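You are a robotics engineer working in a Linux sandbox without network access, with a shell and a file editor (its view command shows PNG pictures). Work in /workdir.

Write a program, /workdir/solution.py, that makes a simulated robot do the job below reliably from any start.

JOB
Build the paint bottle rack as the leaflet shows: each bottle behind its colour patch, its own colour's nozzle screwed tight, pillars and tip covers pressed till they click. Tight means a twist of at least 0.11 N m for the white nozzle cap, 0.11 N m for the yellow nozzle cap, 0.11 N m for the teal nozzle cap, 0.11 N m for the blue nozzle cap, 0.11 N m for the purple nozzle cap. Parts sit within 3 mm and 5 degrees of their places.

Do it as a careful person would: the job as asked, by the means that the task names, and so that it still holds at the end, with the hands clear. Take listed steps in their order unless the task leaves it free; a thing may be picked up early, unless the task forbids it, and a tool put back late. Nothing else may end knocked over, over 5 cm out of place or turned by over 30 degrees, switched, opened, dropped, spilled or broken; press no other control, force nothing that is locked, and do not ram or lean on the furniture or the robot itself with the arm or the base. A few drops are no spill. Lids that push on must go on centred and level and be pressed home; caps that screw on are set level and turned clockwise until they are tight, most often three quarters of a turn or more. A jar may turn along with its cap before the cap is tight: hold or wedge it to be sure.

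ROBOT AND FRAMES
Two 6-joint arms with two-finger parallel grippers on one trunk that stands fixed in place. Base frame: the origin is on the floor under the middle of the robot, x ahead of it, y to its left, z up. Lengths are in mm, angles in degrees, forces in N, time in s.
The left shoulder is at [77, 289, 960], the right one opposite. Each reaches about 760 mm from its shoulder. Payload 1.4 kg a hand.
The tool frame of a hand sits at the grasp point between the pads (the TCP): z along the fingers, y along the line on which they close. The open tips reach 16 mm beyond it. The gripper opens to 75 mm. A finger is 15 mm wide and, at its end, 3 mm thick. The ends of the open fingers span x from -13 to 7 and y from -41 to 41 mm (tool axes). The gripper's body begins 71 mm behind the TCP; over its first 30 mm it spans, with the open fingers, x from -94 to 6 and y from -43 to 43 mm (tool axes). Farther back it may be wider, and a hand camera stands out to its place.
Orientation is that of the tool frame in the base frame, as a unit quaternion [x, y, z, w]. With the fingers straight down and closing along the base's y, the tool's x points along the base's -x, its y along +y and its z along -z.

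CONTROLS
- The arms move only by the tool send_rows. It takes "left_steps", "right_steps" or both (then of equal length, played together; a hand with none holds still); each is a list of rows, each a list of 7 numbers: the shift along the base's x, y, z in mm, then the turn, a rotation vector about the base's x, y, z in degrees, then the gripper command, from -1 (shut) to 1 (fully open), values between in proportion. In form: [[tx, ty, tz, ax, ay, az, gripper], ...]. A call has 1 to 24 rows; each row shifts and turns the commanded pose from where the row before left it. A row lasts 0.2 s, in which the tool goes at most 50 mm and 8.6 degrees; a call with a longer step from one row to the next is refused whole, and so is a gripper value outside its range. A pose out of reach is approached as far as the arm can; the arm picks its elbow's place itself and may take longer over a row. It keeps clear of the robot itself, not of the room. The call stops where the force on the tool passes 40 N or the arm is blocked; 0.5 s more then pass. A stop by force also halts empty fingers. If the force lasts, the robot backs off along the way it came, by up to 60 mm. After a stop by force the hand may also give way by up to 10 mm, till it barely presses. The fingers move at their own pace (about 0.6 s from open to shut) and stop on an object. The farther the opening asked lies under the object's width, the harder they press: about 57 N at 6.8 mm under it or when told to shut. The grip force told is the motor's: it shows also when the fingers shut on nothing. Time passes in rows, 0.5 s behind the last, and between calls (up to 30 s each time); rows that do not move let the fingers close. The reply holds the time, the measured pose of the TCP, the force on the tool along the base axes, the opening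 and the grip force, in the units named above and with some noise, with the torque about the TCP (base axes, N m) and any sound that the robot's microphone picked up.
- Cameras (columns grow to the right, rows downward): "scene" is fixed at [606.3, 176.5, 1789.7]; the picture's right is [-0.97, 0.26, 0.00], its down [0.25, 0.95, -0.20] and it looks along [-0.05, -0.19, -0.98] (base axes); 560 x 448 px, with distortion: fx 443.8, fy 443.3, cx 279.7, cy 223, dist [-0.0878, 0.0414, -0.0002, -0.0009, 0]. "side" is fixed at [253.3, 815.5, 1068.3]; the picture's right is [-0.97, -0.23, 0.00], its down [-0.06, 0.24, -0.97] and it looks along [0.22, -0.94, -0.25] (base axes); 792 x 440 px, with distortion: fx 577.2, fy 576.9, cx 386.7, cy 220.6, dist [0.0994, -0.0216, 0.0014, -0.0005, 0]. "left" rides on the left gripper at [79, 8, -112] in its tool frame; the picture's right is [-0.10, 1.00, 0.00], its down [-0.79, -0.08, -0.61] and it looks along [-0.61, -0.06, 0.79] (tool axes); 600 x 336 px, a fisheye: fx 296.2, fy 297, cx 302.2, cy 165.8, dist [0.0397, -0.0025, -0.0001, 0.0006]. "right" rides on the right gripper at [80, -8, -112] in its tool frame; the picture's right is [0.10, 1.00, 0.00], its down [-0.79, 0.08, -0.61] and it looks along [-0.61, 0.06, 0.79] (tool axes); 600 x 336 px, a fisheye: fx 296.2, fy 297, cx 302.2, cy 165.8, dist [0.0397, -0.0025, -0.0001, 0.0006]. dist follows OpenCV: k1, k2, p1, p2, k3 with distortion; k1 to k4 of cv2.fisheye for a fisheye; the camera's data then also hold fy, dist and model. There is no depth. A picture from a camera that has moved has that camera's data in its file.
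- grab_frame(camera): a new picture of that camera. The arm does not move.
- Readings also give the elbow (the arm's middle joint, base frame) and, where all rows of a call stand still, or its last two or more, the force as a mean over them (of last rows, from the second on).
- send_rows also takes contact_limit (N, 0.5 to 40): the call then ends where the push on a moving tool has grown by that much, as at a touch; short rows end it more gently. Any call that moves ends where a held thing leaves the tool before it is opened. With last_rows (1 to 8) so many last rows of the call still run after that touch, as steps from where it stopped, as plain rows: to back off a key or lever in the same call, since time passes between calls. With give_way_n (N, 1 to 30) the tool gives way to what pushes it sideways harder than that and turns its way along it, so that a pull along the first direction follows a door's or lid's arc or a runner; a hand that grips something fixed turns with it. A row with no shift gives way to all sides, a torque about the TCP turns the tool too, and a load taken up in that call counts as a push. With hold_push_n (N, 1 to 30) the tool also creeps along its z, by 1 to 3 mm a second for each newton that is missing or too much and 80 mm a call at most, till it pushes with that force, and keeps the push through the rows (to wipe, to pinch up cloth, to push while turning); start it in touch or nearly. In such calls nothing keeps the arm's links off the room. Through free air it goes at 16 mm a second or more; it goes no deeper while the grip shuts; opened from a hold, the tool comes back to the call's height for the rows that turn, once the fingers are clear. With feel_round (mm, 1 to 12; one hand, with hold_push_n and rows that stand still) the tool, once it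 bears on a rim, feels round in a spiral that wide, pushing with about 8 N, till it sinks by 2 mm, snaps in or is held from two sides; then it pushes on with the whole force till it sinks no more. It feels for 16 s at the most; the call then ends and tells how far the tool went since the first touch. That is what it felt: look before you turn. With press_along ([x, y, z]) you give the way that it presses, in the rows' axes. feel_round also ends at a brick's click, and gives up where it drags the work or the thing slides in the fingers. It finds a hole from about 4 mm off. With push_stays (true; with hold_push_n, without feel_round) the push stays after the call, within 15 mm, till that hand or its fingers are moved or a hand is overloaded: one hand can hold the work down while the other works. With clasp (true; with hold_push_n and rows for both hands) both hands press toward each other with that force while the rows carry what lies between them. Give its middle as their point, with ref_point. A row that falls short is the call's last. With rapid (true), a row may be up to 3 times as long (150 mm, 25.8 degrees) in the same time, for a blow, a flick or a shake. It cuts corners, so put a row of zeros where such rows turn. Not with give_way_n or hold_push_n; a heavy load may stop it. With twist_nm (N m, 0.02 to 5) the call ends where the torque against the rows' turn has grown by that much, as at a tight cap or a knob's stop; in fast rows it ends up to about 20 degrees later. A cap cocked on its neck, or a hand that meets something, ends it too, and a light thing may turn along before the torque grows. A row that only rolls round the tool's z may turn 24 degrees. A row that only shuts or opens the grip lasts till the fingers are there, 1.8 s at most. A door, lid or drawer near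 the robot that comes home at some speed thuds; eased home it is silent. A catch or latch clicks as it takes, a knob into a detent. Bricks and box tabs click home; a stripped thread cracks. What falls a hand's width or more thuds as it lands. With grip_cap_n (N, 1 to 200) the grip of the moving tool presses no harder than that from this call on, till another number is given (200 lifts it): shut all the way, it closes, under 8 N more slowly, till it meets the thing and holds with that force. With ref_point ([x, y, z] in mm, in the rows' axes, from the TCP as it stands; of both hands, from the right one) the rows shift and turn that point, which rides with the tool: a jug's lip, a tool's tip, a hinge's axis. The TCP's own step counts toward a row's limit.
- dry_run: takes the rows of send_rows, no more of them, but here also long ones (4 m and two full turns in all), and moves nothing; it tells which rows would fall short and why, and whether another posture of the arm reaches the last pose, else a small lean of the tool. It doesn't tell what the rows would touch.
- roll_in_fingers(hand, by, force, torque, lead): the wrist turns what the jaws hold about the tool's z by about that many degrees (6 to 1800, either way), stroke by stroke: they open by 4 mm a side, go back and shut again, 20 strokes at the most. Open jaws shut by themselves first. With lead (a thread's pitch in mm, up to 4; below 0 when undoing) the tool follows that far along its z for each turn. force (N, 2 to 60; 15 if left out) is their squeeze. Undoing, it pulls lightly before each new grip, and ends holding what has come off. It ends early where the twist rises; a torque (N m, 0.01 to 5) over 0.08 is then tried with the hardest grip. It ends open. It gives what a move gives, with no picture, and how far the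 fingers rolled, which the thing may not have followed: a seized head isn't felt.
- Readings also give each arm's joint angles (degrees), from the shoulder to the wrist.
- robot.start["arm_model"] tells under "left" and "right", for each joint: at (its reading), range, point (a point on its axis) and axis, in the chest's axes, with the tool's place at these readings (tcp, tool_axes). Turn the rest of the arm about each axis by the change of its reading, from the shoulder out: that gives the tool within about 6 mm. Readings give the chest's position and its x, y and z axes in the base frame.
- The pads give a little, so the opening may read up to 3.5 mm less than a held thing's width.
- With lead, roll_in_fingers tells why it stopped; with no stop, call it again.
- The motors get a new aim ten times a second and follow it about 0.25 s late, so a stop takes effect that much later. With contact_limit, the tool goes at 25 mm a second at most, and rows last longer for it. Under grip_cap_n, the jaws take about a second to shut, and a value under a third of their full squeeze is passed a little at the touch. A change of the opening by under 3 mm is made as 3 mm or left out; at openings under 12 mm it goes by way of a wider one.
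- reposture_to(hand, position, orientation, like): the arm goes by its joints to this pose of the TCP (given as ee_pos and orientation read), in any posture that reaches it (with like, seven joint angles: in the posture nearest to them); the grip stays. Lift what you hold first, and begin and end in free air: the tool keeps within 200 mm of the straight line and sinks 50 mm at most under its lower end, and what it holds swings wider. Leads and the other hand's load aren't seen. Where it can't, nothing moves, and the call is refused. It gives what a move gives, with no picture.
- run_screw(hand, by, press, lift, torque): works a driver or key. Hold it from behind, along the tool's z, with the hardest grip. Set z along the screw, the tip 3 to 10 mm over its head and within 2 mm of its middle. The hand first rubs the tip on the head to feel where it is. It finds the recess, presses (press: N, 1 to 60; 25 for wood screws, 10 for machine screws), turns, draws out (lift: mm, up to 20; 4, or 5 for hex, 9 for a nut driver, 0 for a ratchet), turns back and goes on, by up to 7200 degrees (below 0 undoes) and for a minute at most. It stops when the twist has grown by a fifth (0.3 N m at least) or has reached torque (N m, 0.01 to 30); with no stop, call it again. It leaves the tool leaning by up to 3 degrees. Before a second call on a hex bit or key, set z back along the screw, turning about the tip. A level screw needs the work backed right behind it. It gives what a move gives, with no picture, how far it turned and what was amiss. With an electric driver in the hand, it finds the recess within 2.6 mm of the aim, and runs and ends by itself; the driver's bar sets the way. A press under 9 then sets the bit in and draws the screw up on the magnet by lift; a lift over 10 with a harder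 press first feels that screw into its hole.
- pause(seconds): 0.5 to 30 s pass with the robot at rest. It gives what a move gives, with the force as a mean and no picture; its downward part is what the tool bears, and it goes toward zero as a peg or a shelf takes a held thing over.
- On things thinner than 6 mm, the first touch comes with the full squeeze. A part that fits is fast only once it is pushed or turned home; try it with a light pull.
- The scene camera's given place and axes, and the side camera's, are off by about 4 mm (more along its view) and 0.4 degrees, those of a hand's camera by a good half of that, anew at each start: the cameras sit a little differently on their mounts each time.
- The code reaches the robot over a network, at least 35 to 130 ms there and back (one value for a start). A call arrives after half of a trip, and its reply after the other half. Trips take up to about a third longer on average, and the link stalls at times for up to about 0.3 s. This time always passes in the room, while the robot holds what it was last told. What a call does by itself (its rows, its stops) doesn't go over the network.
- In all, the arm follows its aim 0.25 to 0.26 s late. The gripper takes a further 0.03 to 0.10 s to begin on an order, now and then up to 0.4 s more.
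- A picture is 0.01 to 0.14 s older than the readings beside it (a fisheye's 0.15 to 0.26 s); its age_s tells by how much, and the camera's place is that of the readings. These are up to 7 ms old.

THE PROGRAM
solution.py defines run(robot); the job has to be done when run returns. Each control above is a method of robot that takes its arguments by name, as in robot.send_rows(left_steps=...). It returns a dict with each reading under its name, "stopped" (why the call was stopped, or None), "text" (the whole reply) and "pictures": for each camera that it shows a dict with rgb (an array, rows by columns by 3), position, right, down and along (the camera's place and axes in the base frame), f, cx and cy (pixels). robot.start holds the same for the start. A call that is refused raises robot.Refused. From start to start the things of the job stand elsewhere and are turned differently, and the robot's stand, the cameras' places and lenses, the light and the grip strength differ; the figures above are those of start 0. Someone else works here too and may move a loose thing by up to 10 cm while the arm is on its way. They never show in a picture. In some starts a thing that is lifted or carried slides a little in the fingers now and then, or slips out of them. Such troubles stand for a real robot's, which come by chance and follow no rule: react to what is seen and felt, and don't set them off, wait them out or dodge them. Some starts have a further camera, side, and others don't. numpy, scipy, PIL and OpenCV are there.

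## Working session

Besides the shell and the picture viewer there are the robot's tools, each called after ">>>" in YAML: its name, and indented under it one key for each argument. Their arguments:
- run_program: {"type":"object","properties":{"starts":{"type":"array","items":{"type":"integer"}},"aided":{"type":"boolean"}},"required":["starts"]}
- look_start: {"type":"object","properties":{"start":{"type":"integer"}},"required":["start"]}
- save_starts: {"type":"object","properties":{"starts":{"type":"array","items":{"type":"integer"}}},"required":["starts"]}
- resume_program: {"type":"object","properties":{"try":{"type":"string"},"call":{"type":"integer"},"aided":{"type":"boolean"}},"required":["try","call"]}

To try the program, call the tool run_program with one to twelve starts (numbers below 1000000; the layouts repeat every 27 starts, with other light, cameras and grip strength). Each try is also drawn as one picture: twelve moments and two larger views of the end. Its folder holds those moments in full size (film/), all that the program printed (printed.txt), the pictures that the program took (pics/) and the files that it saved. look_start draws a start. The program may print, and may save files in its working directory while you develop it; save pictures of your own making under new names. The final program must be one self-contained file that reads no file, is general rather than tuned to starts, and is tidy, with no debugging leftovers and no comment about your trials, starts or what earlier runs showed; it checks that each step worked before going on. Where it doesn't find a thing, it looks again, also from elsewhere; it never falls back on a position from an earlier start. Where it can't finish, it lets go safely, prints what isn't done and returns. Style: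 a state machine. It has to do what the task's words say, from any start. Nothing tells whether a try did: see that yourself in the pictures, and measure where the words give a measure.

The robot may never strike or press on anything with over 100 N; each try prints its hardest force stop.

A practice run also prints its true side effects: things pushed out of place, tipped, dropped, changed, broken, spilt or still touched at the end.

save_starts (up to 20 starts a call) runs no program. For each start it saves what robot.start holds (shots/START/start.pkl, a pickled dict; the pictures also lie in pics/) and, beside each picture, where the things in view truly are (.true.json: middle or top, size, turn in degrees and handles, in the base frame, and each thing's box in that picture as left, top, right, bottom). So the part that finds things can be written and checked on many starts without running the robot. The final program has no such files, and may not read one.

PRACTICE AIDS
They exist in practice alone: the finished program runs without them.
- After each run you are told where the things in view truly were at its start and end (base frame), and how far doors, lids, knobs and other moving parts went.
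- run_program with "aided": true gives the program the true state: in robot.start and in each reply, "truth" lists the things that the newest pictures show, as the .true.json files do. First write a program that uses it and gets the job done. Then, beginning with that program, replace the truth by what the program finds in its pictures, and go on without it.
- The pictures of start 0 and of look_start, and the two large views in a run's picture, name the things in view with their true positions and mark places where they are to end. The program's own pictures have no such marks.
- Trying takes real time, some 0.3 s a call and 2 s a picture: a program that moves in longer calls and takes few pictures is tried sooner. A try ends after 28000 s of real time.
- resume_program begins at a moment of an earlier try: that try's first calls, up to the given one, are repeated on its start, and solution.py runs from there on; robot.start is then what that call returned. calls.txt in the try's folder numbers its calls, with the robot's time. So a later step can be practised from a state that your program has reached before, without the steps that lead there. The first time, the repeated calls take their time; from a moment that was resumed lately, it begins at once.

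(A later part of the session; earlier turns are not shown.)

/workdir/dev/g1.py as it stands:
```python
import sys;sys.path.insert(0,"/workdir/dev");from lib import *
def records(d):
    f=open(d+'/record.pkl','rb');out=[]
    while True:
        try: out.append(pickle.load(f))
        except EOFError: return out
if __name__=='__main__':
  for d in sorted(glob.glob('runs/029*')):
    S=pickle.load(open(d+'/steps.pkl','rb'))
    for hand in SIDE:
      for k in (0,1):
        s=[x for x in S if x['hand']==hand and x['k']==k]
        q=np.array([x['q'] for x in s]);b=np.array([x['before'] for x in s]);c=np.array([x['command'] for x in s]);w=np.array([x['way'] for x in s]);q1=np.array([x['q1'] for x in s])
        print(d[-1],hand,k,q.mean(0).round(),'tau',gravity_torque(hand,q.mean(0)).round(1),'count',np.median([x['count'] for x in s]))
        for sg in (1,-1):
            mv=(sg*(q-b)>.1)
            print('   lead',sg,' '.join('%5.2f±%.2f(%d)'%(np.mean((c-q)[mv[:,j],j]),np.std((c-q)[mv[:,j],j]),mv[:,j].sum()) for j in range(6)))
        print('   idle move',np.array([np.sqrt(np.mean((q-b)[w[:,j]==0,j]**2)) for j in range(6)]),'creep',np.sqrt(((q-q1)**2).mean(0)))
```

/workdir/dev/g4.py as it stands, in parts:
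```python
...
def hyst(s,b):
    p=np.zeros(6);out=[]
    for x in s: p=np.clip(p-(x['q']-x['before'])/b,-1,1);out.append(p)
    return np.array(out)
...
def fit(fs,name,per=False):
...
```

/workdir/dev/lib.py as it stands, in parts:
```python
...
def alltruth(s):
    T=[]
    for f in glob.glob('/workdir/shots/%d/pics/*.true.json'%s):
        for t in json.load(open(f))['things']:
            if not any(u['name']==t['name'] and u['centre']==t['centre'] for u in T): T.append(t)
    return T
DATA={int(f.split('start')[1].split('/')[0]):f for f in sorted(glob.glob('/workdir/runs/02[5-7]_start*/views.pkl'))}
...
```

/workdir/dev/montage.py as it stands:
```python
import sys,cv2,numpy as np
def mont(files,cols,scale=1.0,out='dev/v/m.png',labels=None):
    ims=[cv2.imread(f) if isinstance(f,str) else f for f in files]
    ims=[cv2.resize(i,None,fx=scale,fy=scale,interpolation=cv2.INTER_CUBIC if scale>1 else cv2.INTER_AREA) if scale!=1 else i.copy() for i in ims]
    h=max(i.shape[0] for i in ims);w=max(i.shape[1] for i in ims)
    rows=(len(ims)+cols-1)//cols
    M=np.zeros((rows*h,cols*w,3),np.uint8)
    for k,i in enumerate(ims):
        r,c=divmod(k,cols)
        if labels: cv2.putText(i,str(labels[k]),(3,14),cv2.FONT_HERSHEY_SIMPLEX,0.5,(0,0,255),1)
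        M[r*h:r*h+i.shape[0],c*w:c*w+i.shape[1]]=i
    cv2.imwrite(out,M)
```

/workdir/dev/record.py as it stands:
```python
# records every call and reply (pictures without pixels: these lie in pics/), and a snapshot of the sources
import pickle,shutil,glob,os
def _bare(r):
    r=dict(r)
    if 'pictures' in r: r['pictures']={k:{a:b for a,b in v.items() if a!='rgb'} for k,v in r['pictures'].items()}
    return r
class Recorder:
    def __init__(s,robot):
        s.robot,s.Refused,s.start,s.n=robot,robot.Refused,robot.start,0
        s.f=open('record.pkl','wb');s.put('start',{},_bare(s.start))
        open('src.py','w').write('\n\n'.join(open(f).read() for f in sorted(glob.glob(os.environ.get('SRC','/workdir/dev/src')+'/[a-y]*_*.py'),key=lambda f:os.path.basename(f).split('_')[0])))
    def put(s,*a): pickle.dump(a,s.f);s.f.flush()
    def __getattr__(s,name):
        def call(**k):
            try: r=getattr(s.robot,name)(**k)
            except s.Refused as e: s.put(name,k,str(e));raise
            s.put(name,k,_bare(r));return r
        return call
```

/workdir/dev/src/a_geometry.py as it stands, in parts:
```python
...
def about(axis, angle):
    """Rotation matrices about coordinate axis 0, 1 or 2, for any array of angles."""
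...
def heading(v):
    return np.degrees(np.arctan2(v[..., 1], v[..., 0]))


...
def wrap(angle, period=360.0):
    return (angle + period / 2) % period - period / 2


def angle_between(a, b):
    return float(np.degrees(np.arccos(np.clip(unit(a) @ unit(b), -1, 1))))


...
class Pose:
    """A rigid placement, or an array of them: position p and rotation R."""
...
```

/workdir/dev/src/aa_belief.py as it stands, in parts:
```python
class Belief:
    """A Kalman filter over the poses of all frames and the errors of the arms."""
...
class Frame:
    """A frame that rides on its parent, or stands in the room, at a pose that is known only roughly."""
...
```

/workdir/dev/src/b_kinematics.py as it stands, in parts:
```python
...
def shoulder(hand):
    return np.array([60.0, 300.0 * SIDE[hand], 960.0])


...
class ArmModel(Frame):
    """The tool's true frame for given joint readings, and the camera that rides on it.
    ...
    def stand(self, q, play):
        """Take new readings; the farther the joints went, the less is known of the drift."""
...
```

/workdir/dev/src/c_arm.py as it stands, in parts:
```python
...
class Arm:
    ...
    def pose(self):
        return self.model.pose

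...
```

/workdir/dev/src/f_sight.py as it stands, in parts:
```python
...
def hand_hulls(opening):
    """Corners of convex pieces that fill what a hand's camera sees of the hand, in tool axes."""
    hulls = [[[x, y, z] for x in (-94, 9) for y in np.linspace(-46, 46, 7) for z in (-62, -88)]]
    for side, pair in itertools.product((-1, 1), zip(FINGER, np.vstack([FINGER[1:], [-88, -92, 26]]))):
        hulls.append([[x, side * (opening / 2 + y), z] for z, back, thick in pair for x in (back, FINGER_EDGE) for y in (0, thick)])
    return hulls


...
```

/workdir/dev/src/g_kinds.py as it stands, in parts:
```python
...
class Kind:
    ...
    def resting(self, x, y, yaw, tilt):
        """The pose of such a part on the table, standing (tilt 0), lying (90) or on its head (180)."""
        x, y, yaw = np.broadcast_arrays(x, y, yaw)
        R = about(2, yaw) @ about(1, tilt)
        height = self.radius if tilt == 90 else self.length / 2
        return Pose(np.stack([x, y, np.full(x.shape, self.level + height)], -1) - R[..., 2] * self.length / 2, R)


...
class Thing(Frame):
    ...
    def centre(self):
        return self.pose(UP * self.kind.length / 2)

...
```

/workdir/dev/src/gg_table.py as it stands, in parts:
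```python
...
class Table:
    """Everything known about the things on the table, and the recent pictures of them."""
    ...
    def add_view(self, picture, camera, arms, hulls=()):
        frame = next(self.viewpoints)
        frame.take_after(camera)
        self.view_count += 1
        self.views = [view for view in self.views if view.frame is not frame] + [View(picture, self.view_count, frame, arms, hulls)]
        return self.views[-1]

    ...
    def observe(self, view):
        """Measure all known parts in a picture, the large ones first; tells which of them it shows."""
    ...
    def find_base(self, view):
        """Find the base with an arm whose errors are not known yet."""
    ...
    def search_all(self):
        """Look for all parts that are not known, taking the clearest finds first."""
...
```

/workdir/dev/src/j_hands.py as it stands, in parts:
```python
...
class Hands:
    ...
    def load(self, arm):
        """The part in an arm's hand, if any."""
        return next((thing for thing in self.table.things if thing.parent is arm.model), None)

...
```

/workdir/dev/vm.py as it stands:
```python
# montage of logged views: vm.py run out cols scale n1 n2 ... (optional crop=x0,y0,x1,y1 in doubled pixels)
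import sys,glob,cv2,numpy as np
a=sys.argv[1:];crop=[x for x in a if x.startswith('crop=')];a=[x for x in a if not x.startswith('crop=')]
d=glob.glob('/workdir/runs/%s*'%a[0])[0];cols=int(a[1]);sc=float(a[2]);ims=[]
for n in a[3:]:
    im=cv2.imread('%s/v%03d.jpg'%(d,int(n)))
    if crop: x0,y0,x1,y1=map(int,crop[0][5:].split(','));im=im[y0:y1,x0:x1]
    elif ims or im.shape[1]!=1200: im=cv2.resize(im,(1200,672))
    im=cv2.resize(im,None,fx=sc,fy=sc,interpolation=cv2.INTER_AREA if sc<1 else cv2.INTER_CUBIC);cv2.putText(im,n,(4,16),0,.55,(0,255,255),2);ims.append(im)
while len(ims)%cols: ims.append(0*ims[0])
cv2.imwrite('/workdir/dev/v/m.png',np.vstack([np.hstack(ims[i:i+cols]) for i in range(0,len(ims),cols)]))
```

```bash
cd /workdir; grep -v "observe\|search" runs/028_start0/log.txt | cut -c1-130 | sed -n 216,420p | grep -v "line_up"
```

```text
  760    lower [-0.2  0.3  1.3 -0.6 -0.1 -0.3]
  761    push 2.5 [ 0.2 -0.5 -5.  -0.5 -0.2 -0.3] F[ 1.2 -0.9  5.2]
  781    lower [ 1.3 -0.2  1.7 -0.8 -0.8 -0.2]
  782    push 2.5 [ 6.4 -3.   2.8 -0.9 -1.5 -0.2] F[ 0.8 -0.2  2.2]
  786    push 2 [ 3.8 -0.8 -0.4 -0.4 -0.8 -0.1] F[ 1.3 -0.3  2.2]
  787    set_opening 49 -> 48.8 0.1N
  790    check_seat [-0.1 -0.1 -0.3 -0.  -0.5]
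  790    plan_leg yellow bottle left 6/45 0/44 hold96 last=True cost 9 to [585.  82. 743.] 0.1s
  790 TAKE yellow bottle cpu 108
  797    lower [-0.2  0.3 -0.4 -0.1 -0.2 -0. ]
  798    set_opening 0 -> 38.6 27.5N
  800 FIT yellow bottle cpu 109
  818    lower [ 0.1 -0.4  3.7 -0.6 -0.8 -0.2]
  819    push 2.5 [ 1.1 -1.2  2.7 -0.4 -0.5 -0.2] F[ 3.6 -1.6  1. ]
  822    push 2 [-1.9  0.9 -6.2  0.3  0.6 -0.2] F[ 2.  -1.3  2.1]
  824    push 4 [-0.8  1.1 -2.1  0.2  0.3 -0.1] F[ 2.4 -0.7  3. ]
  826    push 7 [ 0.5  0.3  5.3  0.3 -0.3 -0. ] F[ 3.3 -0.7  3.2]
  827    set_opening 49 -> 48.8 0.0N
  830    check_seat [ 0.   0.5 -0.1 -0.5 -0.6]
  830    plan_leg teal bottle left 19/37 0/37 hold92 last=True cost 9 to [585.  23. 743.] 0.2s
  830 TAKE teal bottle cpu 110
  838    lower [-0.8  0.1  1.3 -0.7 -0.5  0.2]
  839    set_opening 0 -> 38.9 27.5N
  841 FIT teal bottle cpu 111
  870    lower [-0.6  0.6  3.1  0.1 -0.1  0. ]
  871    push 2.5 [ 2.2 -0.9  6.9 -0.3 -0.5  0. ] F[ 3.9 -2.2  1.1]
  875    push 2 [ 1.7 -1.5 -0.5 -0.1 -0.2 -0.1] F[-2.5  1.6  0.9]
  876    set_opening 49 -> 48.8 0.1N
  879    check_seat [-0.7  0.4  0.  -0.7 -0.8]
  879    plan_leg blue bottle left 0/45 0/44 hold96 last=True cost 10 to [584. -37. 742.] 0.1s
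  879 TAKE blue bottle cpu 112
  886    lower [-2.6  0.6 -3.7  0.   0.5 -0.2]
  888    set_opening 0 -> 38.6 26.8N
  890 FIT blue bottle cpu 113
  912    lower [ 2.8 -1.8  4.3  0.2  0.7  0. ]
  914    push 2.5 [ 1.4 -0.2 -4.2  0.1  0.3  0.1] F[-10.3   8.5  -0.2]
  947    lower [-0.  -0.5  2.3 -0.3 -0.  -0.1]
  949    push 2.5 [ 0.3 -0.3 -3.  -0.2  0.   0. ] F[ 6.3 -6.1  6. ]
  952    push 2 [-2.4 -0.8 -0.5  0.1  0.4 -0.2] F[ 3.8 -3.   0.7]
  954    set_opening 49 -> 48.8 0.1N
  956    check_seat [-0.3  0.4 -0.9 -1.1  0.2]
  956    plan_leg purple bottle left 4/60 0/59 hold104 last=True cost 13 to [585. -98. 742.] 0.2s
  956 TAKE purple bottle cpu 116
  965    lower [-1.3  0.   1.7 -0.   0.7  0.3]
  967    set_opening 0 -> 38.6 27.4N
  968 FIT purple bottle cpu 116
  981    lower [ 0.7 -0.1 -0.1 -0.2 -0.5  0.3]
  982    push 2.5 [ 1.3 -0.6  2.1 -0.1 -0.6  0.2] F[ 3.7 -3.6  1. ]
  986    push 2 [ 2.1 -2.1 -0.3 -0.4 -0.6  0.1] F[ 0.6 -0.6  1.5]
  988    set_opening 49 -> 48.8 0.0N
  990    check_seat [-0.3  0.7 -1.  -1.2 -0.2]
  990    plan_leg white cap right -102/-29 44/60 hold52 last=True cost 10 to [583. 142. 842.] 0.3s
  990 TAKE white cap cpu 117
 1004    lower [ 1.2  0.   0.  -1.2 -0.8  0.7]
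 1005    set_opening 0 -> 29.7 56.8N
 1007 FIT white cap cpu 118
 1058    lower [-4.5 -1.2 -6.9  1.  -1.4 -2.5]
 1060    push 2.5 [-0.4 -1.2  2.4 -0.1 -0.9 -1.3] F[8.  6.7 4.5]
 1061    push 2 [-0.4 -1.7  0.9 -0.1 -0.8 -1.2] F[7.4 6.5 4.1]
 1063    set_opening 39 -> 39.6 0.0N
 1065    check_seat [ 0.5 -0.2  1.2 -0.1  0.4]
 1065 SCREW white cap cpu 119
 1065    stroke_plan left 52 30.0..-70.0
 1084    set_opening 0 -> 30.4 21.0N
 1089    set_opening 42 -> 42.2 0.0N
 1098    set_opening 0 -> 30.0 19.5N
 1104    set_opening 42 -> 42.2 0.1N
 1113    set_opening 0 -> 30.0 19.7N
 1121    set_opening 42 -> 41.9 0.1N
 1130    set_opening 0 -> 29.4 19.9N
 1135    set_opening 42 -> 42.6 0.1N
 1145    set_opening 0 -> 29.7 21.9N
 1150    set_opening 42 -> 41.6 0.1N
 1156    set_opening 0 -> 30.0 20.6N
 1161    take ['stopped in row 13 (left hand): the torque grew by the amount asked; the commanded pose is now the measured one']
 1162    set_opening 42 -> 42.6 0.0N
 1171    set_opening 0 -> 30.4 21.7N
 1174    take ['stopped in row 4 (left hand): the torque grew by the amount asked; the commanded pose is now the measured one']
 1175    set_opening 42 -> 41.6 0.0N
 1180    set_opening 0 -> 30.4 20.7N
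 1182    take ['stopped in row 5 (left hand): the torque grew by the amount asked; the commanded pose is now the measured one']
 1184    set_opening 42 -> 41.6 0.1N
 1190    set_opening 0 -> 30.4 20.4N
 1192    take ['stopped in row 3 (left hand): the torque grew by the amount asked; the commanded pose is now the measured one']
 1194    set_opening 42 -> 42.2 0.0N
 1195    check_seat [-0.1  0.1  0.4  0.2  0.4]
 1195    plan_leg yellow cap None 0.0s
 1195    plan_leg teal cap right -9/45 0/45 hold141 last=False cost 30 to [470. 129. 735.] 4.8s
 1195    plan_leg blue cap right 47/-14 29/75 hold56 last=True cost 12 to [580. -36. 842.] 0.3s
 1195 TAKE blue cap cpu 127
 1219    lower [-4.4 -0.6 -0.3  0.5 -1.  -0.1]
 1220    set_opening 0 -> 29.0 56.6N
 1222 FIT blue cap cpu 128
 1243    lower [-0.1 -0.1  1.2  0.4 -1.3 -0.8]
 1244    push 2.5 [ 0.9  0.8  2.   0.9 -1.9 -0.4] F[1.3 0.1 4.3]
 1246    push 2 [ 0.8  1.   0.4  0.7 -1.6 -0.3] F[0.1 0.  4.9]
 1248    set_opening 39 -> 38.9 0.1N
 1249    check_seat [-0.3  0.4  0.1 -1.5 -0.8]
 1249 SCREW blue cap cpu 129
 1249    stroke_plan right 52 75.0..-25.0
 1258    set_opening 0 -> 30.4 19.9N
 1265    set_opening 42 -> 42.2 0.1N
 1272    set_opening 0 -> 30.0 21.9N
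 1279    set_opening 42 -> 42.2 0.0N
 1287    set_opening 0 -> 29.7 21.4N
 1293    set_opening 42 -> 41.6 0.1N
 1299    set_opening 0 -> 29.7 20.3N
 1307    set_opening 42 -> 41.6 0.0N
 1314    set_opening 0 -> 30.0 19.8N
 1320    set_opening 42 -> 41.9 0.1N
 1326    set_opening 0 -> 30.0 20.1N
 1332    take ['stopped in row 14 (right hand): the torque grew by the amount asked; the commanded pose is now the measured one']
 1334    set_opening 42 -> 41.6 0.1N
 1347    set_opening 0 -> 30.4 20.6N
 1349    take ['stopped in row 4 (right hand): the torque grew by the amount asked; the commanded pose is now the measured one']
 1351    set_opening 42 -> 41.6 0.0N
 1359    set_opening 0 -> 30.4 20.9N
 1361    take ['stopped in row 4 (right hand): the torque grew by the amount asked; the commanded pose is now the measured one']
 1363    set_opening 42 -> 41.6 0.0N
 1370    set_opening 0 -> 30.4 20.6N
 1372    take ['stopped in row 4 (right hand): the torque grew by the amount asked; the commanded pose is now the measured one']
 1374    set_opening 42 -> 41.6 0.0N
 1381    set_opening 0 -> 30.4 19.4N
 1383    take ['stopped in row 5 (right hand): the torque grew by the amount asked; the commanded pose is now the measured one']
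 1385    set_opening 42 -> 41.6 0.2N
 1391    set_opening 0 -> 30.4 20.8N
 1392    take ['stopped in row 3 (right hand): the torque grew by the amount asked; the commanded pose is now the measured one']
 1394    set_opening 42 -> 42.2 0.0N
 1396    check_seat [-0.6 -0.3  0.2  0.1  0.8]
 1396    plan_leg yellow cap None 0.0s
 1396    plan_leg teal cap right -9/45 0/45 hold141 last=False cost 30 to [470. 129. 735.] 4.6s
 1396    plan_leg purple cap right 35/45 59/45 hold72 last=False cost 19 to [444. 207. 735.] 1.7s
 1396 TAKE purple cap cpu 139
 1410    lower [ 1.1  0.5  0.2 -0.1  0.2 -0.3]
 1411    set_opening 0 -> 30.0 56.9N
 1413 SET_DOWN purple cap cpu 140
 1422    lower [-0.3  2.5 -2.7  0.4 -0.4 -0.1]
 1424    lower [-0.5  2.8 -2.5  0.4 -0.4 -0. ]
 1425    lower [-0.4  2.9 -1.9  0.4 -0.4 -0.1]
 1428    set_opening 40 -> 39.9 0.0N
 1429    plan_leg purple cap left 60/-29 -29/59 hold52 last=True cost 9 to [583. -98. 841.] 0.3s
 1429 TAKE purple cap cpu 141
 1440 TROUBLE at confirm:126 < take:134 < take:69
take: the purple cap is not as it was
 1440 RECOVER purple cap cpu 142
 1440 FIND purple cap cpu 142
 1564 TROUBLE at find:110 < find:64
find: the purple cap is nowhere to be seen
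 1564 RECOVER purple cap cpu 217
 1564 FIND purple cap cpu 217
 1712 TROUBLE at find:110 < find:64
find: the purple cap is nowhere to be seen
 1712 RECOVER purple cap cpu 302
 1712 FIND purple cap cpu 302
 1838 TROUBLE at find:110 < find:64
find: the purple cap is nowhere to be seen
 1838 RECOVER purple cap cpu 370
 1838 FIND purple cap cpu 370
```

```bash
cd /workdir; cat > dev/h1.py <<'EOF'
# offline survey of all layouts -> dev/layouts.pkl (poses in true coordinates)
exec(open('/workdir/dev/lib.py').read())
def read_pose(p): return Pose(p['position'],Rotation.from_matrix(np.array([p['right'],p['down'],p['along']]).T).as_matrix())
KN={'pillar':PILLAR,'deck':DECK,'bottle':BOTTLE,'cap':CAP,'cover':COVER}
def tpose(t):
    k=KN[t['name'].split()[-1]];c=t['centre']
    return (k,'wood',Pose([c[0],c[1],734],about(2,wrap(t['yaw']+90,180)))) if k is DECK else (k,'dark' if k is PILLAR else t['name'].split()[0],k.resting(c[0],c[1],t['yaw'],t['tilt']))
def survey(s,idx=(1,2,5,6,9,10,11,12,13,14,15,18,19,23,27)):
    D=pickle.load(open(DATA[s],'rb'));bel=Belief();M={h:ArmModel(bel,h) for h in SIDE};T=Table(bel)
    scene=Frame(bel,read_pose(D[0]['pic']),None,[3,3,5,.35,.35,.35])
    for i in idx:
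        d=D[min(i,len(D)-1)]
        if d['cam']=='scene': v=T.add_view(d['pic'],scene,[])
        else:
            m=M[d['cam']];a=d['arms'][d['cam']];m.stand(a['q'],a['play']);v=T.add_view(d['pic'],m.camera,[],[m.camera.local.inv()(c) for c in hand_hulls(75)])
        if not T.base.known: T.find_base(v)
        T.observe(v)
    return bel,M,T
if __name__=='__main__':
  for s in map(int,sys.argv[1:]):
    t0=time.time();bel,M,T=survey(s);T.search_all();out=[]
    L=[tpose(u) for u in alltruth(s)];errs=[]
    for t in T.things[2:]:
        if not t.known: out.append('MISSING %s'%t);continue
        c=[p for k,c,p in L if k is t.kind and c==t.colour]
        if c:
            p=min(c,key=lambda p:np.linalg.norm(p.p-t.pose.p));errs.append(p.p-t.pose.p)
            if angle_between(p.R[:,2],t.pose.R[:,2])>10 or np.linalg.norm(errs[-1])>15: out.append('WRONG %s'%t)
    far=[(np.linalg.norm((t.centre-shoulder('right' if t.centre[1]<0 else 'left'))[:2]),t) for t in T.things[3:] if t.known]
    far=['%s %.0f tilt %.0f skew %.0f'%(t,d,angle_between(t.pose.R[:,2],UP),wrap(heading(t.pose.R[:,2])-heading(t.centre-shoulder('right' if t.centre[1]<0 else 'left')))) for d,t in far if d>675]
    print(s,'%.0fs'%(time.time()-t0),np.median(errs,0).round(),out,' | '.join(far),flush=True)
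    pickle.dump(dict(things=[(t.known,t.pose.p,t.pose.R) for t in T.things],arms={h:(m.errors,m.parent.pose.p,m.parent.pose.R) for h,m in M.items()}),open('dev/lay/%d.pkl'%s,'wb'))
EOF
mkdir -p dev/lay; export OMP_NUM_THREADS=1; (python dev/h1.py $(seq 0 2 26) > dev/v/o1.txt 2>&1 &) ; python dev/h1.py $(seq 1 2 25) > dev/v/o2.txt 2>&1; sleep 30; cat dev/v/o1.txt dev/v/o2.txt | sort -n
```

```text
                           ~~~~~~^^^
                           ~~~~~~^^^
                       ~~~~^^^
                       ~~~~^^^
    D=pickle.load(open(DATA[s],'rb'));bel=Belief();M={h:ArmModel(bel,h) for h in SIDE};T=Table(bel)
    D=pickle.load(open(DATA[s],'rb'));bel=Belief();M={h:ArmModel(bel,h) for h in SIDE};T=Table(bel)
    t0=time.time();bel,M,T=survey(s);T.search_all();out=[]
    t0=time.time();bel,M,T=survey(s);T.search_all();out=[]
  File "/workdir/dev/h1.py", line 21, in <module>
  File "/workdir/dev/h1.py", line 21, in <module>
  File "/workdir/dev/h1.py", line 9, in survey
  File "/workdir/dev/h1.py", line 9, in survey
0 30s [4. 0. 0.] [] yellow cap 714 tilt 90 skew -175
KeyError: 4
KeyError: 9
Traceback (most recent call last):
Traceback (most recent call last):
1 29s [ 4.  3. -0.] [] 
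2 34s [ 1. -5.  0.] [] purple cap 684 tilt 90 skew 178
3 30s [ 1. -1. -0.] [] 
5 30s [-1. -3.  0.] [] 
7 37s [ 5. -5. -0.] [] 
```

```bash
cd /workdir; export OMP_NUM_THREADS=1; cat > dev/h2.py <<'EOF'
exec(open('/workdir/dev/h1.py').read().split("if __name__")[0])
print(sorted(DATA))
for s in range(27):
    out=[]
    for t in alltruth(s):
        c=np.array(t['centre']);h='right' if c[1]<0 else 'left';d=np.linalg.norm((c-shoulder(h))[:2])
        if d>665 and t['name'].split()[-1] in KN:
            k,col,p=tpose(t);out.append('%s %s %.0f (%.0f,%.0f) tilt %.0f skew %.0f'%(col,k.name,d,c[0],c[1],t['tilt'],wrap(heading(p.R[:,2])-heading(c-shoulder(h)))))
    print(s,len(alltruth(s)),' | '.join(out))
EOF
python dev/h2.py; ls shots | tr '\n' ' '
```

```text
[0, 1, 2, 3, 5, 7, 8, 10, 11, 13, 17, 20, 25]
0 16 yellow cap 721 (777,-221) tilt 90 skew -174
1 16 teal cap 667 (717,-187) tilt 90 skew -1
2 16 
3 16 
4 16 
5 16 yellow cap 666 (718,-197) tilt 90 skew -126
6 16 
7 16 yellow cap 679 (738,-337) tilt 90 skew -23
8 16 
9 16 
10 16 white cap 691 (747,-222) tilt 90 skew 171
11 16 blue bottle 681 (728,167) tilt 0 skew 11
12 16 
13 16 
14 16 
15 16 
16 16 
17 16 yellow cap 680 (739,-265) tilt 90 skew 105
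18 16 
19 16 
20 16 
21 16 
22 16 white cap 693 (749,-377) tilt 90 skew -37
23 16 yellow cover 676 (732,-229) tilt 0 skew -6 | teal cap 728 (785,-234) tilt 90 skew -88
24 16 
25 16 
26 16 yellow cap 719 (775,-225) tilt 90 skew 8
0 1 10 1000 11 12 13 14 15 16 17 18 19 2 20 21 22 23 24 25 26 27 28 3 4 5 54 6 7 8 9 
```

```bash
cd /workdir; awk '$1>=694 && $1<=790' runs/028_start0/log.txt | grep "observe\|push" | cut -c1-190; python --version; grep -n "grab_frame" runs/028_start0/calls.txt | sed -n 174,177p | cut -c1-200; OMP_NUM_THREADS=1 python dev/g1.py | grep -v idle | cut -c1-150 | head -40
```

```text
  694    observe #94 seen 10 bas:98/100 [ 1.2 -0.6  0.4] dec:151/196 [-0.7  0.9  0. ] 0.2s
  698    observe #95 seen 15 bas:207/215 [ 0.5  1.4 -0.5] wbot:48/68 [-0.   0.6  0.1] 0.2s
  705    observe #96 seen 10 bas:211/214 [-0.6 -0.9  0. ] wbot:47/76 [ 1.1 -0.1  0.4] 0.2s
  709    observe #97 seen 6 bas:30/33 [ 0.8 -0.1  0.6] bbot:L70/79 wbot:? L47/75 0.2s
  715    observe #98 seen 4 wbot:38/58 [-0.6  0.2  0.1] 0.1s
  719    push 2.5 [-0.9 -0.  -4.6 -0.2 -0.  -0.1] F[ 1.7 -1.4  5.8]
  722    observe #99 seen 4 wbot:L46/58 [ 2.2 -0.4  0.5] 0.1s
  729    observe #100 seen 4 wbot:40/58 [-0.2  0.1 -0. ] 0.1s
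  743    push 2.5 [ 2.4  0.1 -3.5 -0.4  0.1  0. ] F[-2.5  0.4  3.2]
  745    observe #101 seen 5 wbot:40/58 [-0.2  0.2  0. ] 0.2s
  757    observe #102 seen 4 wbot:47/58 [-0.1  0.  -0. ] 0.1s
  761    push 2.5 [ 0.2 -0.5 -5.  -0.5 -0.2 -0.3] F[ 1.2 -0.9  5.2]
  763    observe #103 seen 5 wbot:39/58 [-0.   0.1 -0. ] 0.1s
  769    observe #104 seen 5 wbot:40/58 [-0.1  0.1 -0. ] 0.1s
  782    push 2.5 [ 6.4 -3.   2.8 -0.9 -1.5 -0.2] F[ 0.8 -0.2  2.2]
  786    push 2 [ 3.8 -0.8 -0.4 -0.4 -0.8 -0.1] F[ 1.3 -0.3  2.2]
  790    observe #105 seen 6 wbot:40/52 [-0.1 -0.2 -0.3] 0.1s
Python 3.13.15
1097:1097 1464.7 s grab_frame
1099:1099 1471.6 s grab_frame
1101:1101 1478.8 s grab_frame
1103:1103 1487.1 s grab_frame
1 left 0 [ 24.  21. 107.  38.  99.  25.] tau [ 0.   8.1  5.   0.4 -0.1 -0. ] count 296.0
   lead 1  0.12±0.25(11)  0.82±0.16(8)  0.62±0.26(10)  0.40±0.13(11)  0.44±0.27(16)  0.36±0.24(9)
   lead -1 -0.38±0.16(11) -1.38±0.16(7) -0.52±0.29(11) -0.90±0.19(8) -0.42±0.27(12) -0.54±0.13(11)
1 left 1 [ 40.  21. 112.  24. 103.  26.] tau [ 0.   8.1  5.1  0.7 -0.1 -0. ] count 290.5
   lead 1  0.14±0.20(13)  0.71±0.39(7)  0.74±0.10(8)  0.49±0.29(7)  0.57±0.09(11)  0.42±0.20(9)
   lead -1 -0.33±0.19(10) -1.25±0.15(7) -0.65±0.18(6) -0.87±0.18(8) -0.47±0.16(9) -0.48±0.27(13)
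1 right 0 [ 40.  38.  82.  52. 100.  37.] tau [ 0.  10.3  5.1  0.2 -0.1  0. ] count 310.0
   lead 1  0.15±0.19(9)  1.25±0.21(9)  0.35±0.42(12)  0.47±0.26(12)  0.51±0.21(15)  0.43±0.17(10)
   lead -1 -0.16±0.14(12) -1.15±0.18(6) -0.98±0.41(11) -0.33±0.25(14) -0.54±0.11(7) -0.48±0.12(8)
1 right 1 [ 52.  43.  74.  43. 104.  33.] tau [ 0.  11.2  5.5  0.6 -0.2 -0. ] count 304.5
   lead 1  0.17±0.15(10)  1.19±0.13(10)  0.31±0.37(13)  0.42±0.36(8)  0.58±0.08(12)  0.53±0.13(12)
   lead -1 -0.23±0.14(11) -1.56±0.19(6) -0.99±0.47(10) -0.35±0.28(11) -0.46±0.21(12) -0.42±0.15(8)
2 left 0 [22. 56. 45. 70. 96. 22.] tau [ 0.  12.3  5.3  0.3 -0.1  0. ] count 303.5
   lead 1  0.20±0.18(9)  1.20±0.51(11) -0.72±0.56(14)  0.53±0.68(13)  0.52±0.26(16)  0.46±0.09(9)
   lead -1 -0.26±0.15(12) -0.50±0.76(15) -0.96±0.77(13)  0.04±0.50(14) -0.39±0.23(13) -0.38±0.12(13)
2 left 1 [32. 60. 45. 53. 97. 17.] tau [ 0.  13.   5.7  0.6 -0.1 -0. ] count 304.0
   lead 1  0.17±0.22(14) -0.36±0.98(12)  0.41±0.54(13)  0.13±0.63(13)  0.64±0.26(13)  0.32±0.22(10)
   lead -1 -0.23±0.13(10) -1.18±0.71(13) -0.03±0.77(14) -0.26±0.33(9) -0.36±0.27(13) -0.36±0.20(12)
2 right 0 [26. 59. 29. 81. 96. 24.] tau [ 0.  12.4  5.2  0.3 -0.1 -0. ] count 314.0
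   lead 1  0.11±0.18(10)  0.53±1.40(8) -0.79±1.15(19) -0.50±1.34(17)  0.58±0.25(15)  0.46±0.07(8)
   lead -1 -0.13±0.11(10) -1.10±0.84(7)  2.78±2.05(9)  0.19±0.43(14) -0.37±0.27(11) -0.53±0.25(10)
2 right 1 [36. 62. 38. 55. 96. 17.] tau [ 0.  13.2  5.8  0.7 -0.1  0. ] count 301.5
   lead 1 -0.01±0.12(9)  1.34±0.29(5) -0.73±0.72(17)  0.18±0.62(12)  0.62±0.13(14)  0.42±0.23(12)
   lead -1 -0.16±0.19(16) -1.20±1.18(7)  0.19±1.07(10)  0.02±0.47(15) -0.44±0.27(13) -0.48±0.25(7)
3 left 0 [25. 41. 77. 54. 95. 28.] tau [ 0.  10.7  5.2  0.3 -0.1  0. ] count 301.0
   lead 1  0.29±0.19(8)  0.53±0.72(10)  0.54±0.48(11)  0.26±0.32(14)  0.58±0.28(16)  0.74±0.16(8)
   lead -1 -0.15±0.11(12) -1.28±0.57(10) -0.36±0.47(13) -0.65±0.48(14) -0.48±0.17(10) -0.61±0.09(12)
3 left 1 [37. 38. 84. 39. 97. 25.] tau [ 0.  10.6  5.4  0.5 -0.1  0. ] count 310.5
   lead 1  0.33±0.13(10)  1.09±0.47(9)  0.60±0.37(9)  0.55±0.42(10)  0.67±0.26(15)  0.76±0.12(9)
   lead -1 -0.10±0.19(8) -1.15±0.44(9) -0.54±0.50(12) -0.90±0.37(9) -0.19±0.29(12) -0.49±0.23(13)
3 right 0 [31. 39. 80. 50. 98. 30.] tau [ 0.  10.5  5.2  0.3 -0.1  0. ] count 288.5
   lead 1  0.07±0.12(9)  0.92±0.47(8)  0.54±0.33(11)  0.48±0.45(11)  0.62±0.12(15)  0.50±0.19(10)
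   lead -1 -0.26±0.09(14) -1.43±0.28(8) -0.57±0.62(7) -0.64±0.22(13) -0.29±0.33(12) -0.56±0.30(10)
3 right 1 [ 44.  41.  77.  37. 100.  27.] tau [ 0.  11.2  5.6  0.7 -0.1  0. ] count 316.5
   lead 1  0.06±0.16(10)  0.96±0.37(10)  0.70±0.22(10)  0.40±0.42(8)  0.57±0.23(15)  0.38±0.26(13)
   lead -1 -0.36±0.11(9) -1.68±0.33(5) -0.35±0.57(8) -0.73±0.38(12) -0.50±0.22(11) -0.68±0.13(8)
```

```bash
cd /workdir; cat solution.py; cat runs/030_start1/printed.txt | head -60; cat runs/030_start1/log.txt 2>/dev/null | head -60
```

```text
exec(open('/workdir/dev/trace.py').read())
exec(open('/workdir/dev/record.py').read())
def run(robot):
    sys.stdout=open('log.txt','w',1);np.set_printoptions(precision=2)
    robot=Recorder(robot);arm=Arm(robot,Belief(),'left')
    arm.follow(paced('left',arm.q,np.array([0,45,38,60,90,0.])),rest=6)
    def go(*rows):
        arm.rows([list(map(float,r))+[1.] for r in rows]);return arm.q[:4]
    Z=[0]*6
    print('A',np.array([go(Z)[2] for i in range(8)]))
    print('B in',np.array([go([-.4,0,0,0,0,0])[2] for i in range(14)]))
    print('B out',np.array([go([.4,0,0,0,0,0])[2] for i in range(14)]))
    for name,d in (('none',Z),('z',[0,0,15,0,0,0]),('y',[0,15,0,0,0,0]),('pitch',[0,0,0,0,3,0]),('x',[-15,0,0,0,0,0])):
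        d=np.array(d,float);out=[]
        for i in range(8):
            out.append(go(d,Z,-d,[2,0,0,0,0,0],Z,Z,[-1,0,0,0,0,0],[-1,0,0,0,0,0],Z,Z))
        print(name,np.array(out).T[[0,2]].tolist() and np.array(out).T[[0,2]])
    for name,d in (('z calls',[0,0,15,0,0,0]),('pitch calls',[0,0,0,0,3,0])):
        d=np.array(d,float);out=[]
        for i in range(6):
            go(d);go(-d);out.append(go([2,0,0,0,0,0],Z,Z,[-1,0,0,0,0,0],[-1,0,0,0,0,0],Z,Z))
        print(name,np.array(out).T[2])
    arm.resync();arm.follow(paced('left',arm.q,np.array([0,10,112,45,90,-18.])),rest=6)
    arm.follow(paced('left',arm.q,np.array([35,50,33,70,90,28.])),rest=0);print(arm.q)
    for i in range(5): arm.take(robot.pause(seconds=.5));print(arm.q)
A [36.73 36.73 36.74 36.73 36.73 36.73 36.7  36.7 ]
B in [36.62 37.01 36.92 37.68 37.69 38.62 38.72 38.72 39.68 39.7  39.7  39.76 40.17 40.79]
B out [40.8  40.8  40.89 40.89 40.89 40.92 40.6  40.39 40.01 39.64 39.64 39.63 38.6  38.62]
none [[-0.2  -0.16 -0.12 -0.18 -0.2  -0.2  -0.21 -0.19]
 [36.17 37.53 36.7  35.63 35.68 36.   36.29 36.64]]
z [[-0.2  -0.22 -0.22 -0.2  -0.17 -0.11 -0.16 -0.13]
 [36.89 36.8  37.1  36.09 36.17 36.77 37.26 36.76]]
y [[-0.57 -0.68 -0.55 -0.46 -0.49 -0.39 -0.57 -0.55]
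 [36.31 35.92 35.22 36.91 37.29 36.12 36.62 37.1 ]]
pitch [[-0.53 -0.47 -0.49 -0.44 -0.44 -0.43 -0.39 -0.39]
 [37.7  36.27 35.03 37.35 36.79 39.6  39.29 39.79]]
x [[-0.34 -0.38 -0.36 -0.36 -0.29 -0.36 -0.32 -0.33]
 [39.44 39.37 39.99 40.18 39.5  40.19 40.22 39.31]]
z calls [39.23 39.81 39.53 39.58 40.63 40.27]
pitch calls [39.98 41.42 39.82 41.21 39.86 40.29]
[35.1  48.8  34.99 68.49 90.24 27.49]
[35.09 48.95 34.8  68.86 90.22 27.99]
[35.09 48.95 34.78 68.84 90.22 27.99]
[35.09 49.   34.69 68.9  90.22 28.02]
[35.09 49.   34.69 68.9  90.22 28.02]
[35.09 49.01 34.68 68.87 90.22 28.02]
```

```bash
cd /workdir; export OMP_NUM_THREADS=1; cat > dev/h3.py <<'EOF'
exec(open('/workdir/dev/g4.py').read().split("fit([],'none')")[0])
np.set_printoptions(precision=3)
def tq(s): return -np.array([x['command']-x['q'] for x in s])*STIFFNESS
def tsign(s,w): return -np.tanh(np.array([x['command']-x['q'] for x in s])/np.array([.25,1.2,.7,.65,.55,.55])/w)
fit([lambda s:hyst(s,.12),tq],'play+flex');fit([lambda s:hyst(s,.12),tq],'play+flex',True)
fit([lambda s:hyst(s,.12),lambda s:tsign(s,.5)],'play+tsign')
for b in (.06,.09,.16): fit([lambda s:hyst(s,b),tq],'play%.2f+flex'%b)
EOF
python dev/h3.py
```

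```text
play+flex chi2/view 14.19 [0.115 0.009 0.005 0.    0.019 0.012 0.112 0.032 0.021 0.173 0.735 0.406]
    left [ 0.12   0.004 -0.004  0.017  0.021 -0.023  0.105  0.04   0.013  0.005  0.728  0.62 ]
    left [ 0.148  0.042 -0.011  0.008  0.059  0.009  0.077  0.019  0.02   0.186  0.096  0.585]
    right [ 0.098  0.01  -0.011  0.012 -0.019  0.012  0.175  0.033  0.019 -0.001  0.825  1.029]
    right [ 0.087  0.011  0.009 -0.003  0.035  0.034  0.139  0.028  0.014  0.012  0.54   0.064]
    left [ 0.134  0.03  -0.002 -0.056  0.041 -0.078  0.08   0.011  0.029  1.075  0.561  1.26 ]
    left [ 0.116 -0.008  0.006 -0.002  0.039  0.016  0.112  0.029  0.015  0.19   0.651  0.271]
    right [ 0.1   -0.001  0.007  0.023  0.042 -0.014  0.196  0.045  0.028 -0.023  0.61   1.113]
    right [ 0.117  0.002 -0.007  0.004  0.042  0.026  0.076  0.045  0.03   0.147  0.594  0.017]
    left [ 0.141  0.001 -0.007 -0.026  0.018  0.035  0.041  0.016  0.033  0.401  0.9   -0.046]
    left [0.115 0.024 0.011 0.016 0.014 0.003 0.118 0.005 0.008 0.019 0.791 0.488]
    right [ 0.126  0.025 -0.004 -0.006 -0.022 -0.064  0.101  0.04   0.017  0.271  0.829  0.98 ]
    right [ 0.127  0.055  0.025  0.03   0.048  0.03   0.083  0.03  -0.002 -0.055  0.522  0.156]
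play+flex chi2/view 14.19 [0.115 0.009 0.005 0.    0.019 0.012 0.112 0.032 0.021 0.173 0.735 0.406]
play+tsign chi2/view 16.41 [0.121 0.016 0.01  0.004 0.028 0.017 0.038 0.052 0.013 0.014 0.066 0.036]
play0.06+flex chi2/view 19.09 [0.065 0.007 0.003 0.    0.004 0.013 0.23  0.032 0.021 0.164 0.917 0.402]
play0.09+flex chi2/view 16.24 [0.092 0.01  0.004 0.    0.014 0.009 0.165 0.031 0.021 0.172 0.794 0.425]
play0.16+flex chi2/view 12.64 [0.135 0.006 0.006 0.002 0.016 0.018 0.071 0.033 0.02  0.16  0.753 0.348]
```

```bash
cd /workdir; export OMP_NUM_THREADS=1; cat > dev/h4.py <<'EOF'
exec(open('/workdir/dev/g1.py').read().split("if __name__")[0])
R=records('runs/029_start1')
seen=set()
for n,k,r in R:
    if n not in seen and isinstance(r,dict):
        seen.add(n);print(n,list(k),[x for x in r if not x.startswith('right')],[list(v) for v in r.get('pictures',{}).values()][:1])
        if n=='grab_frame': print(r['text'][:600])
EOF
python dev/h4.py; ls runs/028_start0/pics | sed -n 345,356p; sed -n 1092,1100p runs/028_start0/calls.txt; grep -n "#17[567] " runs/028_start0/log.txt | cut -c1-260
```

```text
start [] ['stopped', 'text', 'time_s', 'left_ee_pos', 'left_orientation', 'left_wrist_force', 'left_moment', 'left_grip_width', 'left_finger_force', 'left_joint angles', 'left_elbow', 'chest position', 'chest axes', 'pictures', 'arm_model'] [['position', 'right', 'down', 'along', 'f', 'cx', 'cy', 'fy', 'dist', 'model', 'age_s']]
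send_rows ['left_steps'] ['stopped', 'text', 'time_s', 'left_ee_pos', 'left_orientation', 'left_wrist_force', 'left_mean force', 'left_moment', 'left_grip_width', 'left_finger_force', 'left_joint angles', 'left_elbow', "left joints allow a turn about the tool's z of", 'chest position', 'chest axes', 'pictures'] []
grab_frame ['camera'] ['stopped', 'text', 'taken', 'pictures'] [['position', 'right', 'down', 'along', 'f', 'cx', 'cy', 'fy', 'dist', 'model', 'age_s']]
taken
pause ['seconds'] ['stopped', 'text', 'time_s', 'left_ee_pos', 'left_orientation', 'left_wrist_force', 'left_mean force', 'left_moment', 'left_grip_width', 'left_finger_force', 'left_joint angles', 'left_elbow', 'chest position', 'chest axes', 'pictures'] []
1403_right.json
1403_right.png
1405_right.json
1405_right.png
1407_right.json
1407_right.png
144_right.json
144_right.png
150_right.json
150_right.png
157_right.json
157_right.png
1092 1451.3 s send_rows
1093 1451.4 s grab_frame
1094 1457.8 s send_rows
1095 1457.8 s grab_frame
1096 1464.7 s send_rows
1097 1464.7 s grab_frame
1098 1471.5 s send_rows
1099 1471.6 s grab_frame
1100 1478.8 s send_rows
612: 1472    observe #175 seen 3  0.1s
618: 1479    observe #176 seen 0 bas:NO L12/132 bas:29/31 [-0.1  0.2  0.1] pcov:NO L0/41 bcov:NO L0/43 tcov:NO L0/42 1.7s
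620: 1487    observe #177 seen 0 bas:? L11/74 0.3s
```

```bash
cd /workdir; sed -n 606,622p runs/028_start0/log.txt | cut -c1-220; python - <<'EOF'
import json,glob
for n in (1097,1099,1101,1103):
    f=glob.glob('/workdir/runs/028_start0/pics/%d_*.json'%n)
    print(n,f and {k:v for k,v in json.load(open(f[0])).items() if k in('position','along','age_s')})
EOF
python dev/vm.py 028 2 .5 175 176 177 178
```

```text
 1451    observe #172 seen 10 bas:156/157 [1.1 1.1 0. ] pbot:70/94 [ 0.4  0.3 -0.2] 0.2s
 1451    search purple cap False 0.37 0.35  3.3s
 1458    observe #173 seen 0  0.0s
 1458    search purple cap False 0.36 0.32  3.5s
 1465    observe #174 seen 7 bas:69/69 [0.6 0.3 0.1] pil:L29/35 0.2s
 1465    search purple cap False 0.36 0.35  4.0s
 1472    observe #175 seen 3  0.1s
 1472    search purple cap False 0.33 0.33  4.0s
 1479    search base True 0.69 0.00 (array([622., -13., 743.]), np.float64(1.0)) 0.2s
 1479    search purple cover True 0.74 0.74 (array([ 537., -294.,  727.]), np.float64(-0.0)) 0.7s
 1479    search blue cover True 0.72 0.72 (array([ 417., -251.,  727.]), np.float64(-0.0)) 0.4s
 1479    search teal cover True 0.70 0.68 (array([ 497., -278.,  727.]), np.float64(-0.0)) 0.2s
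 1479    observe #176 seen 0 bas:NO L12/132 bas:29/31 [-0.1  0.2  0.1] pcov:NO L0/41 bcov:NO L0/43 tcov:NO L0/42 1.7s
 1479    search purple cap False 0.24 0.24  3.6s
 1487    observe #177 seen 0 bas:? L11/74 0.3s
 1487    search purple cap False 0.24 0.24  3.7s
 1495    search base False 0.05 0.00  0.1s
1097 []
1099 []
1101 []
1103 {'position': [553.5, -173.3, 862.6], 'along': [0.2214, 0.975, -0.0189], 'age_s': 0.169}
```

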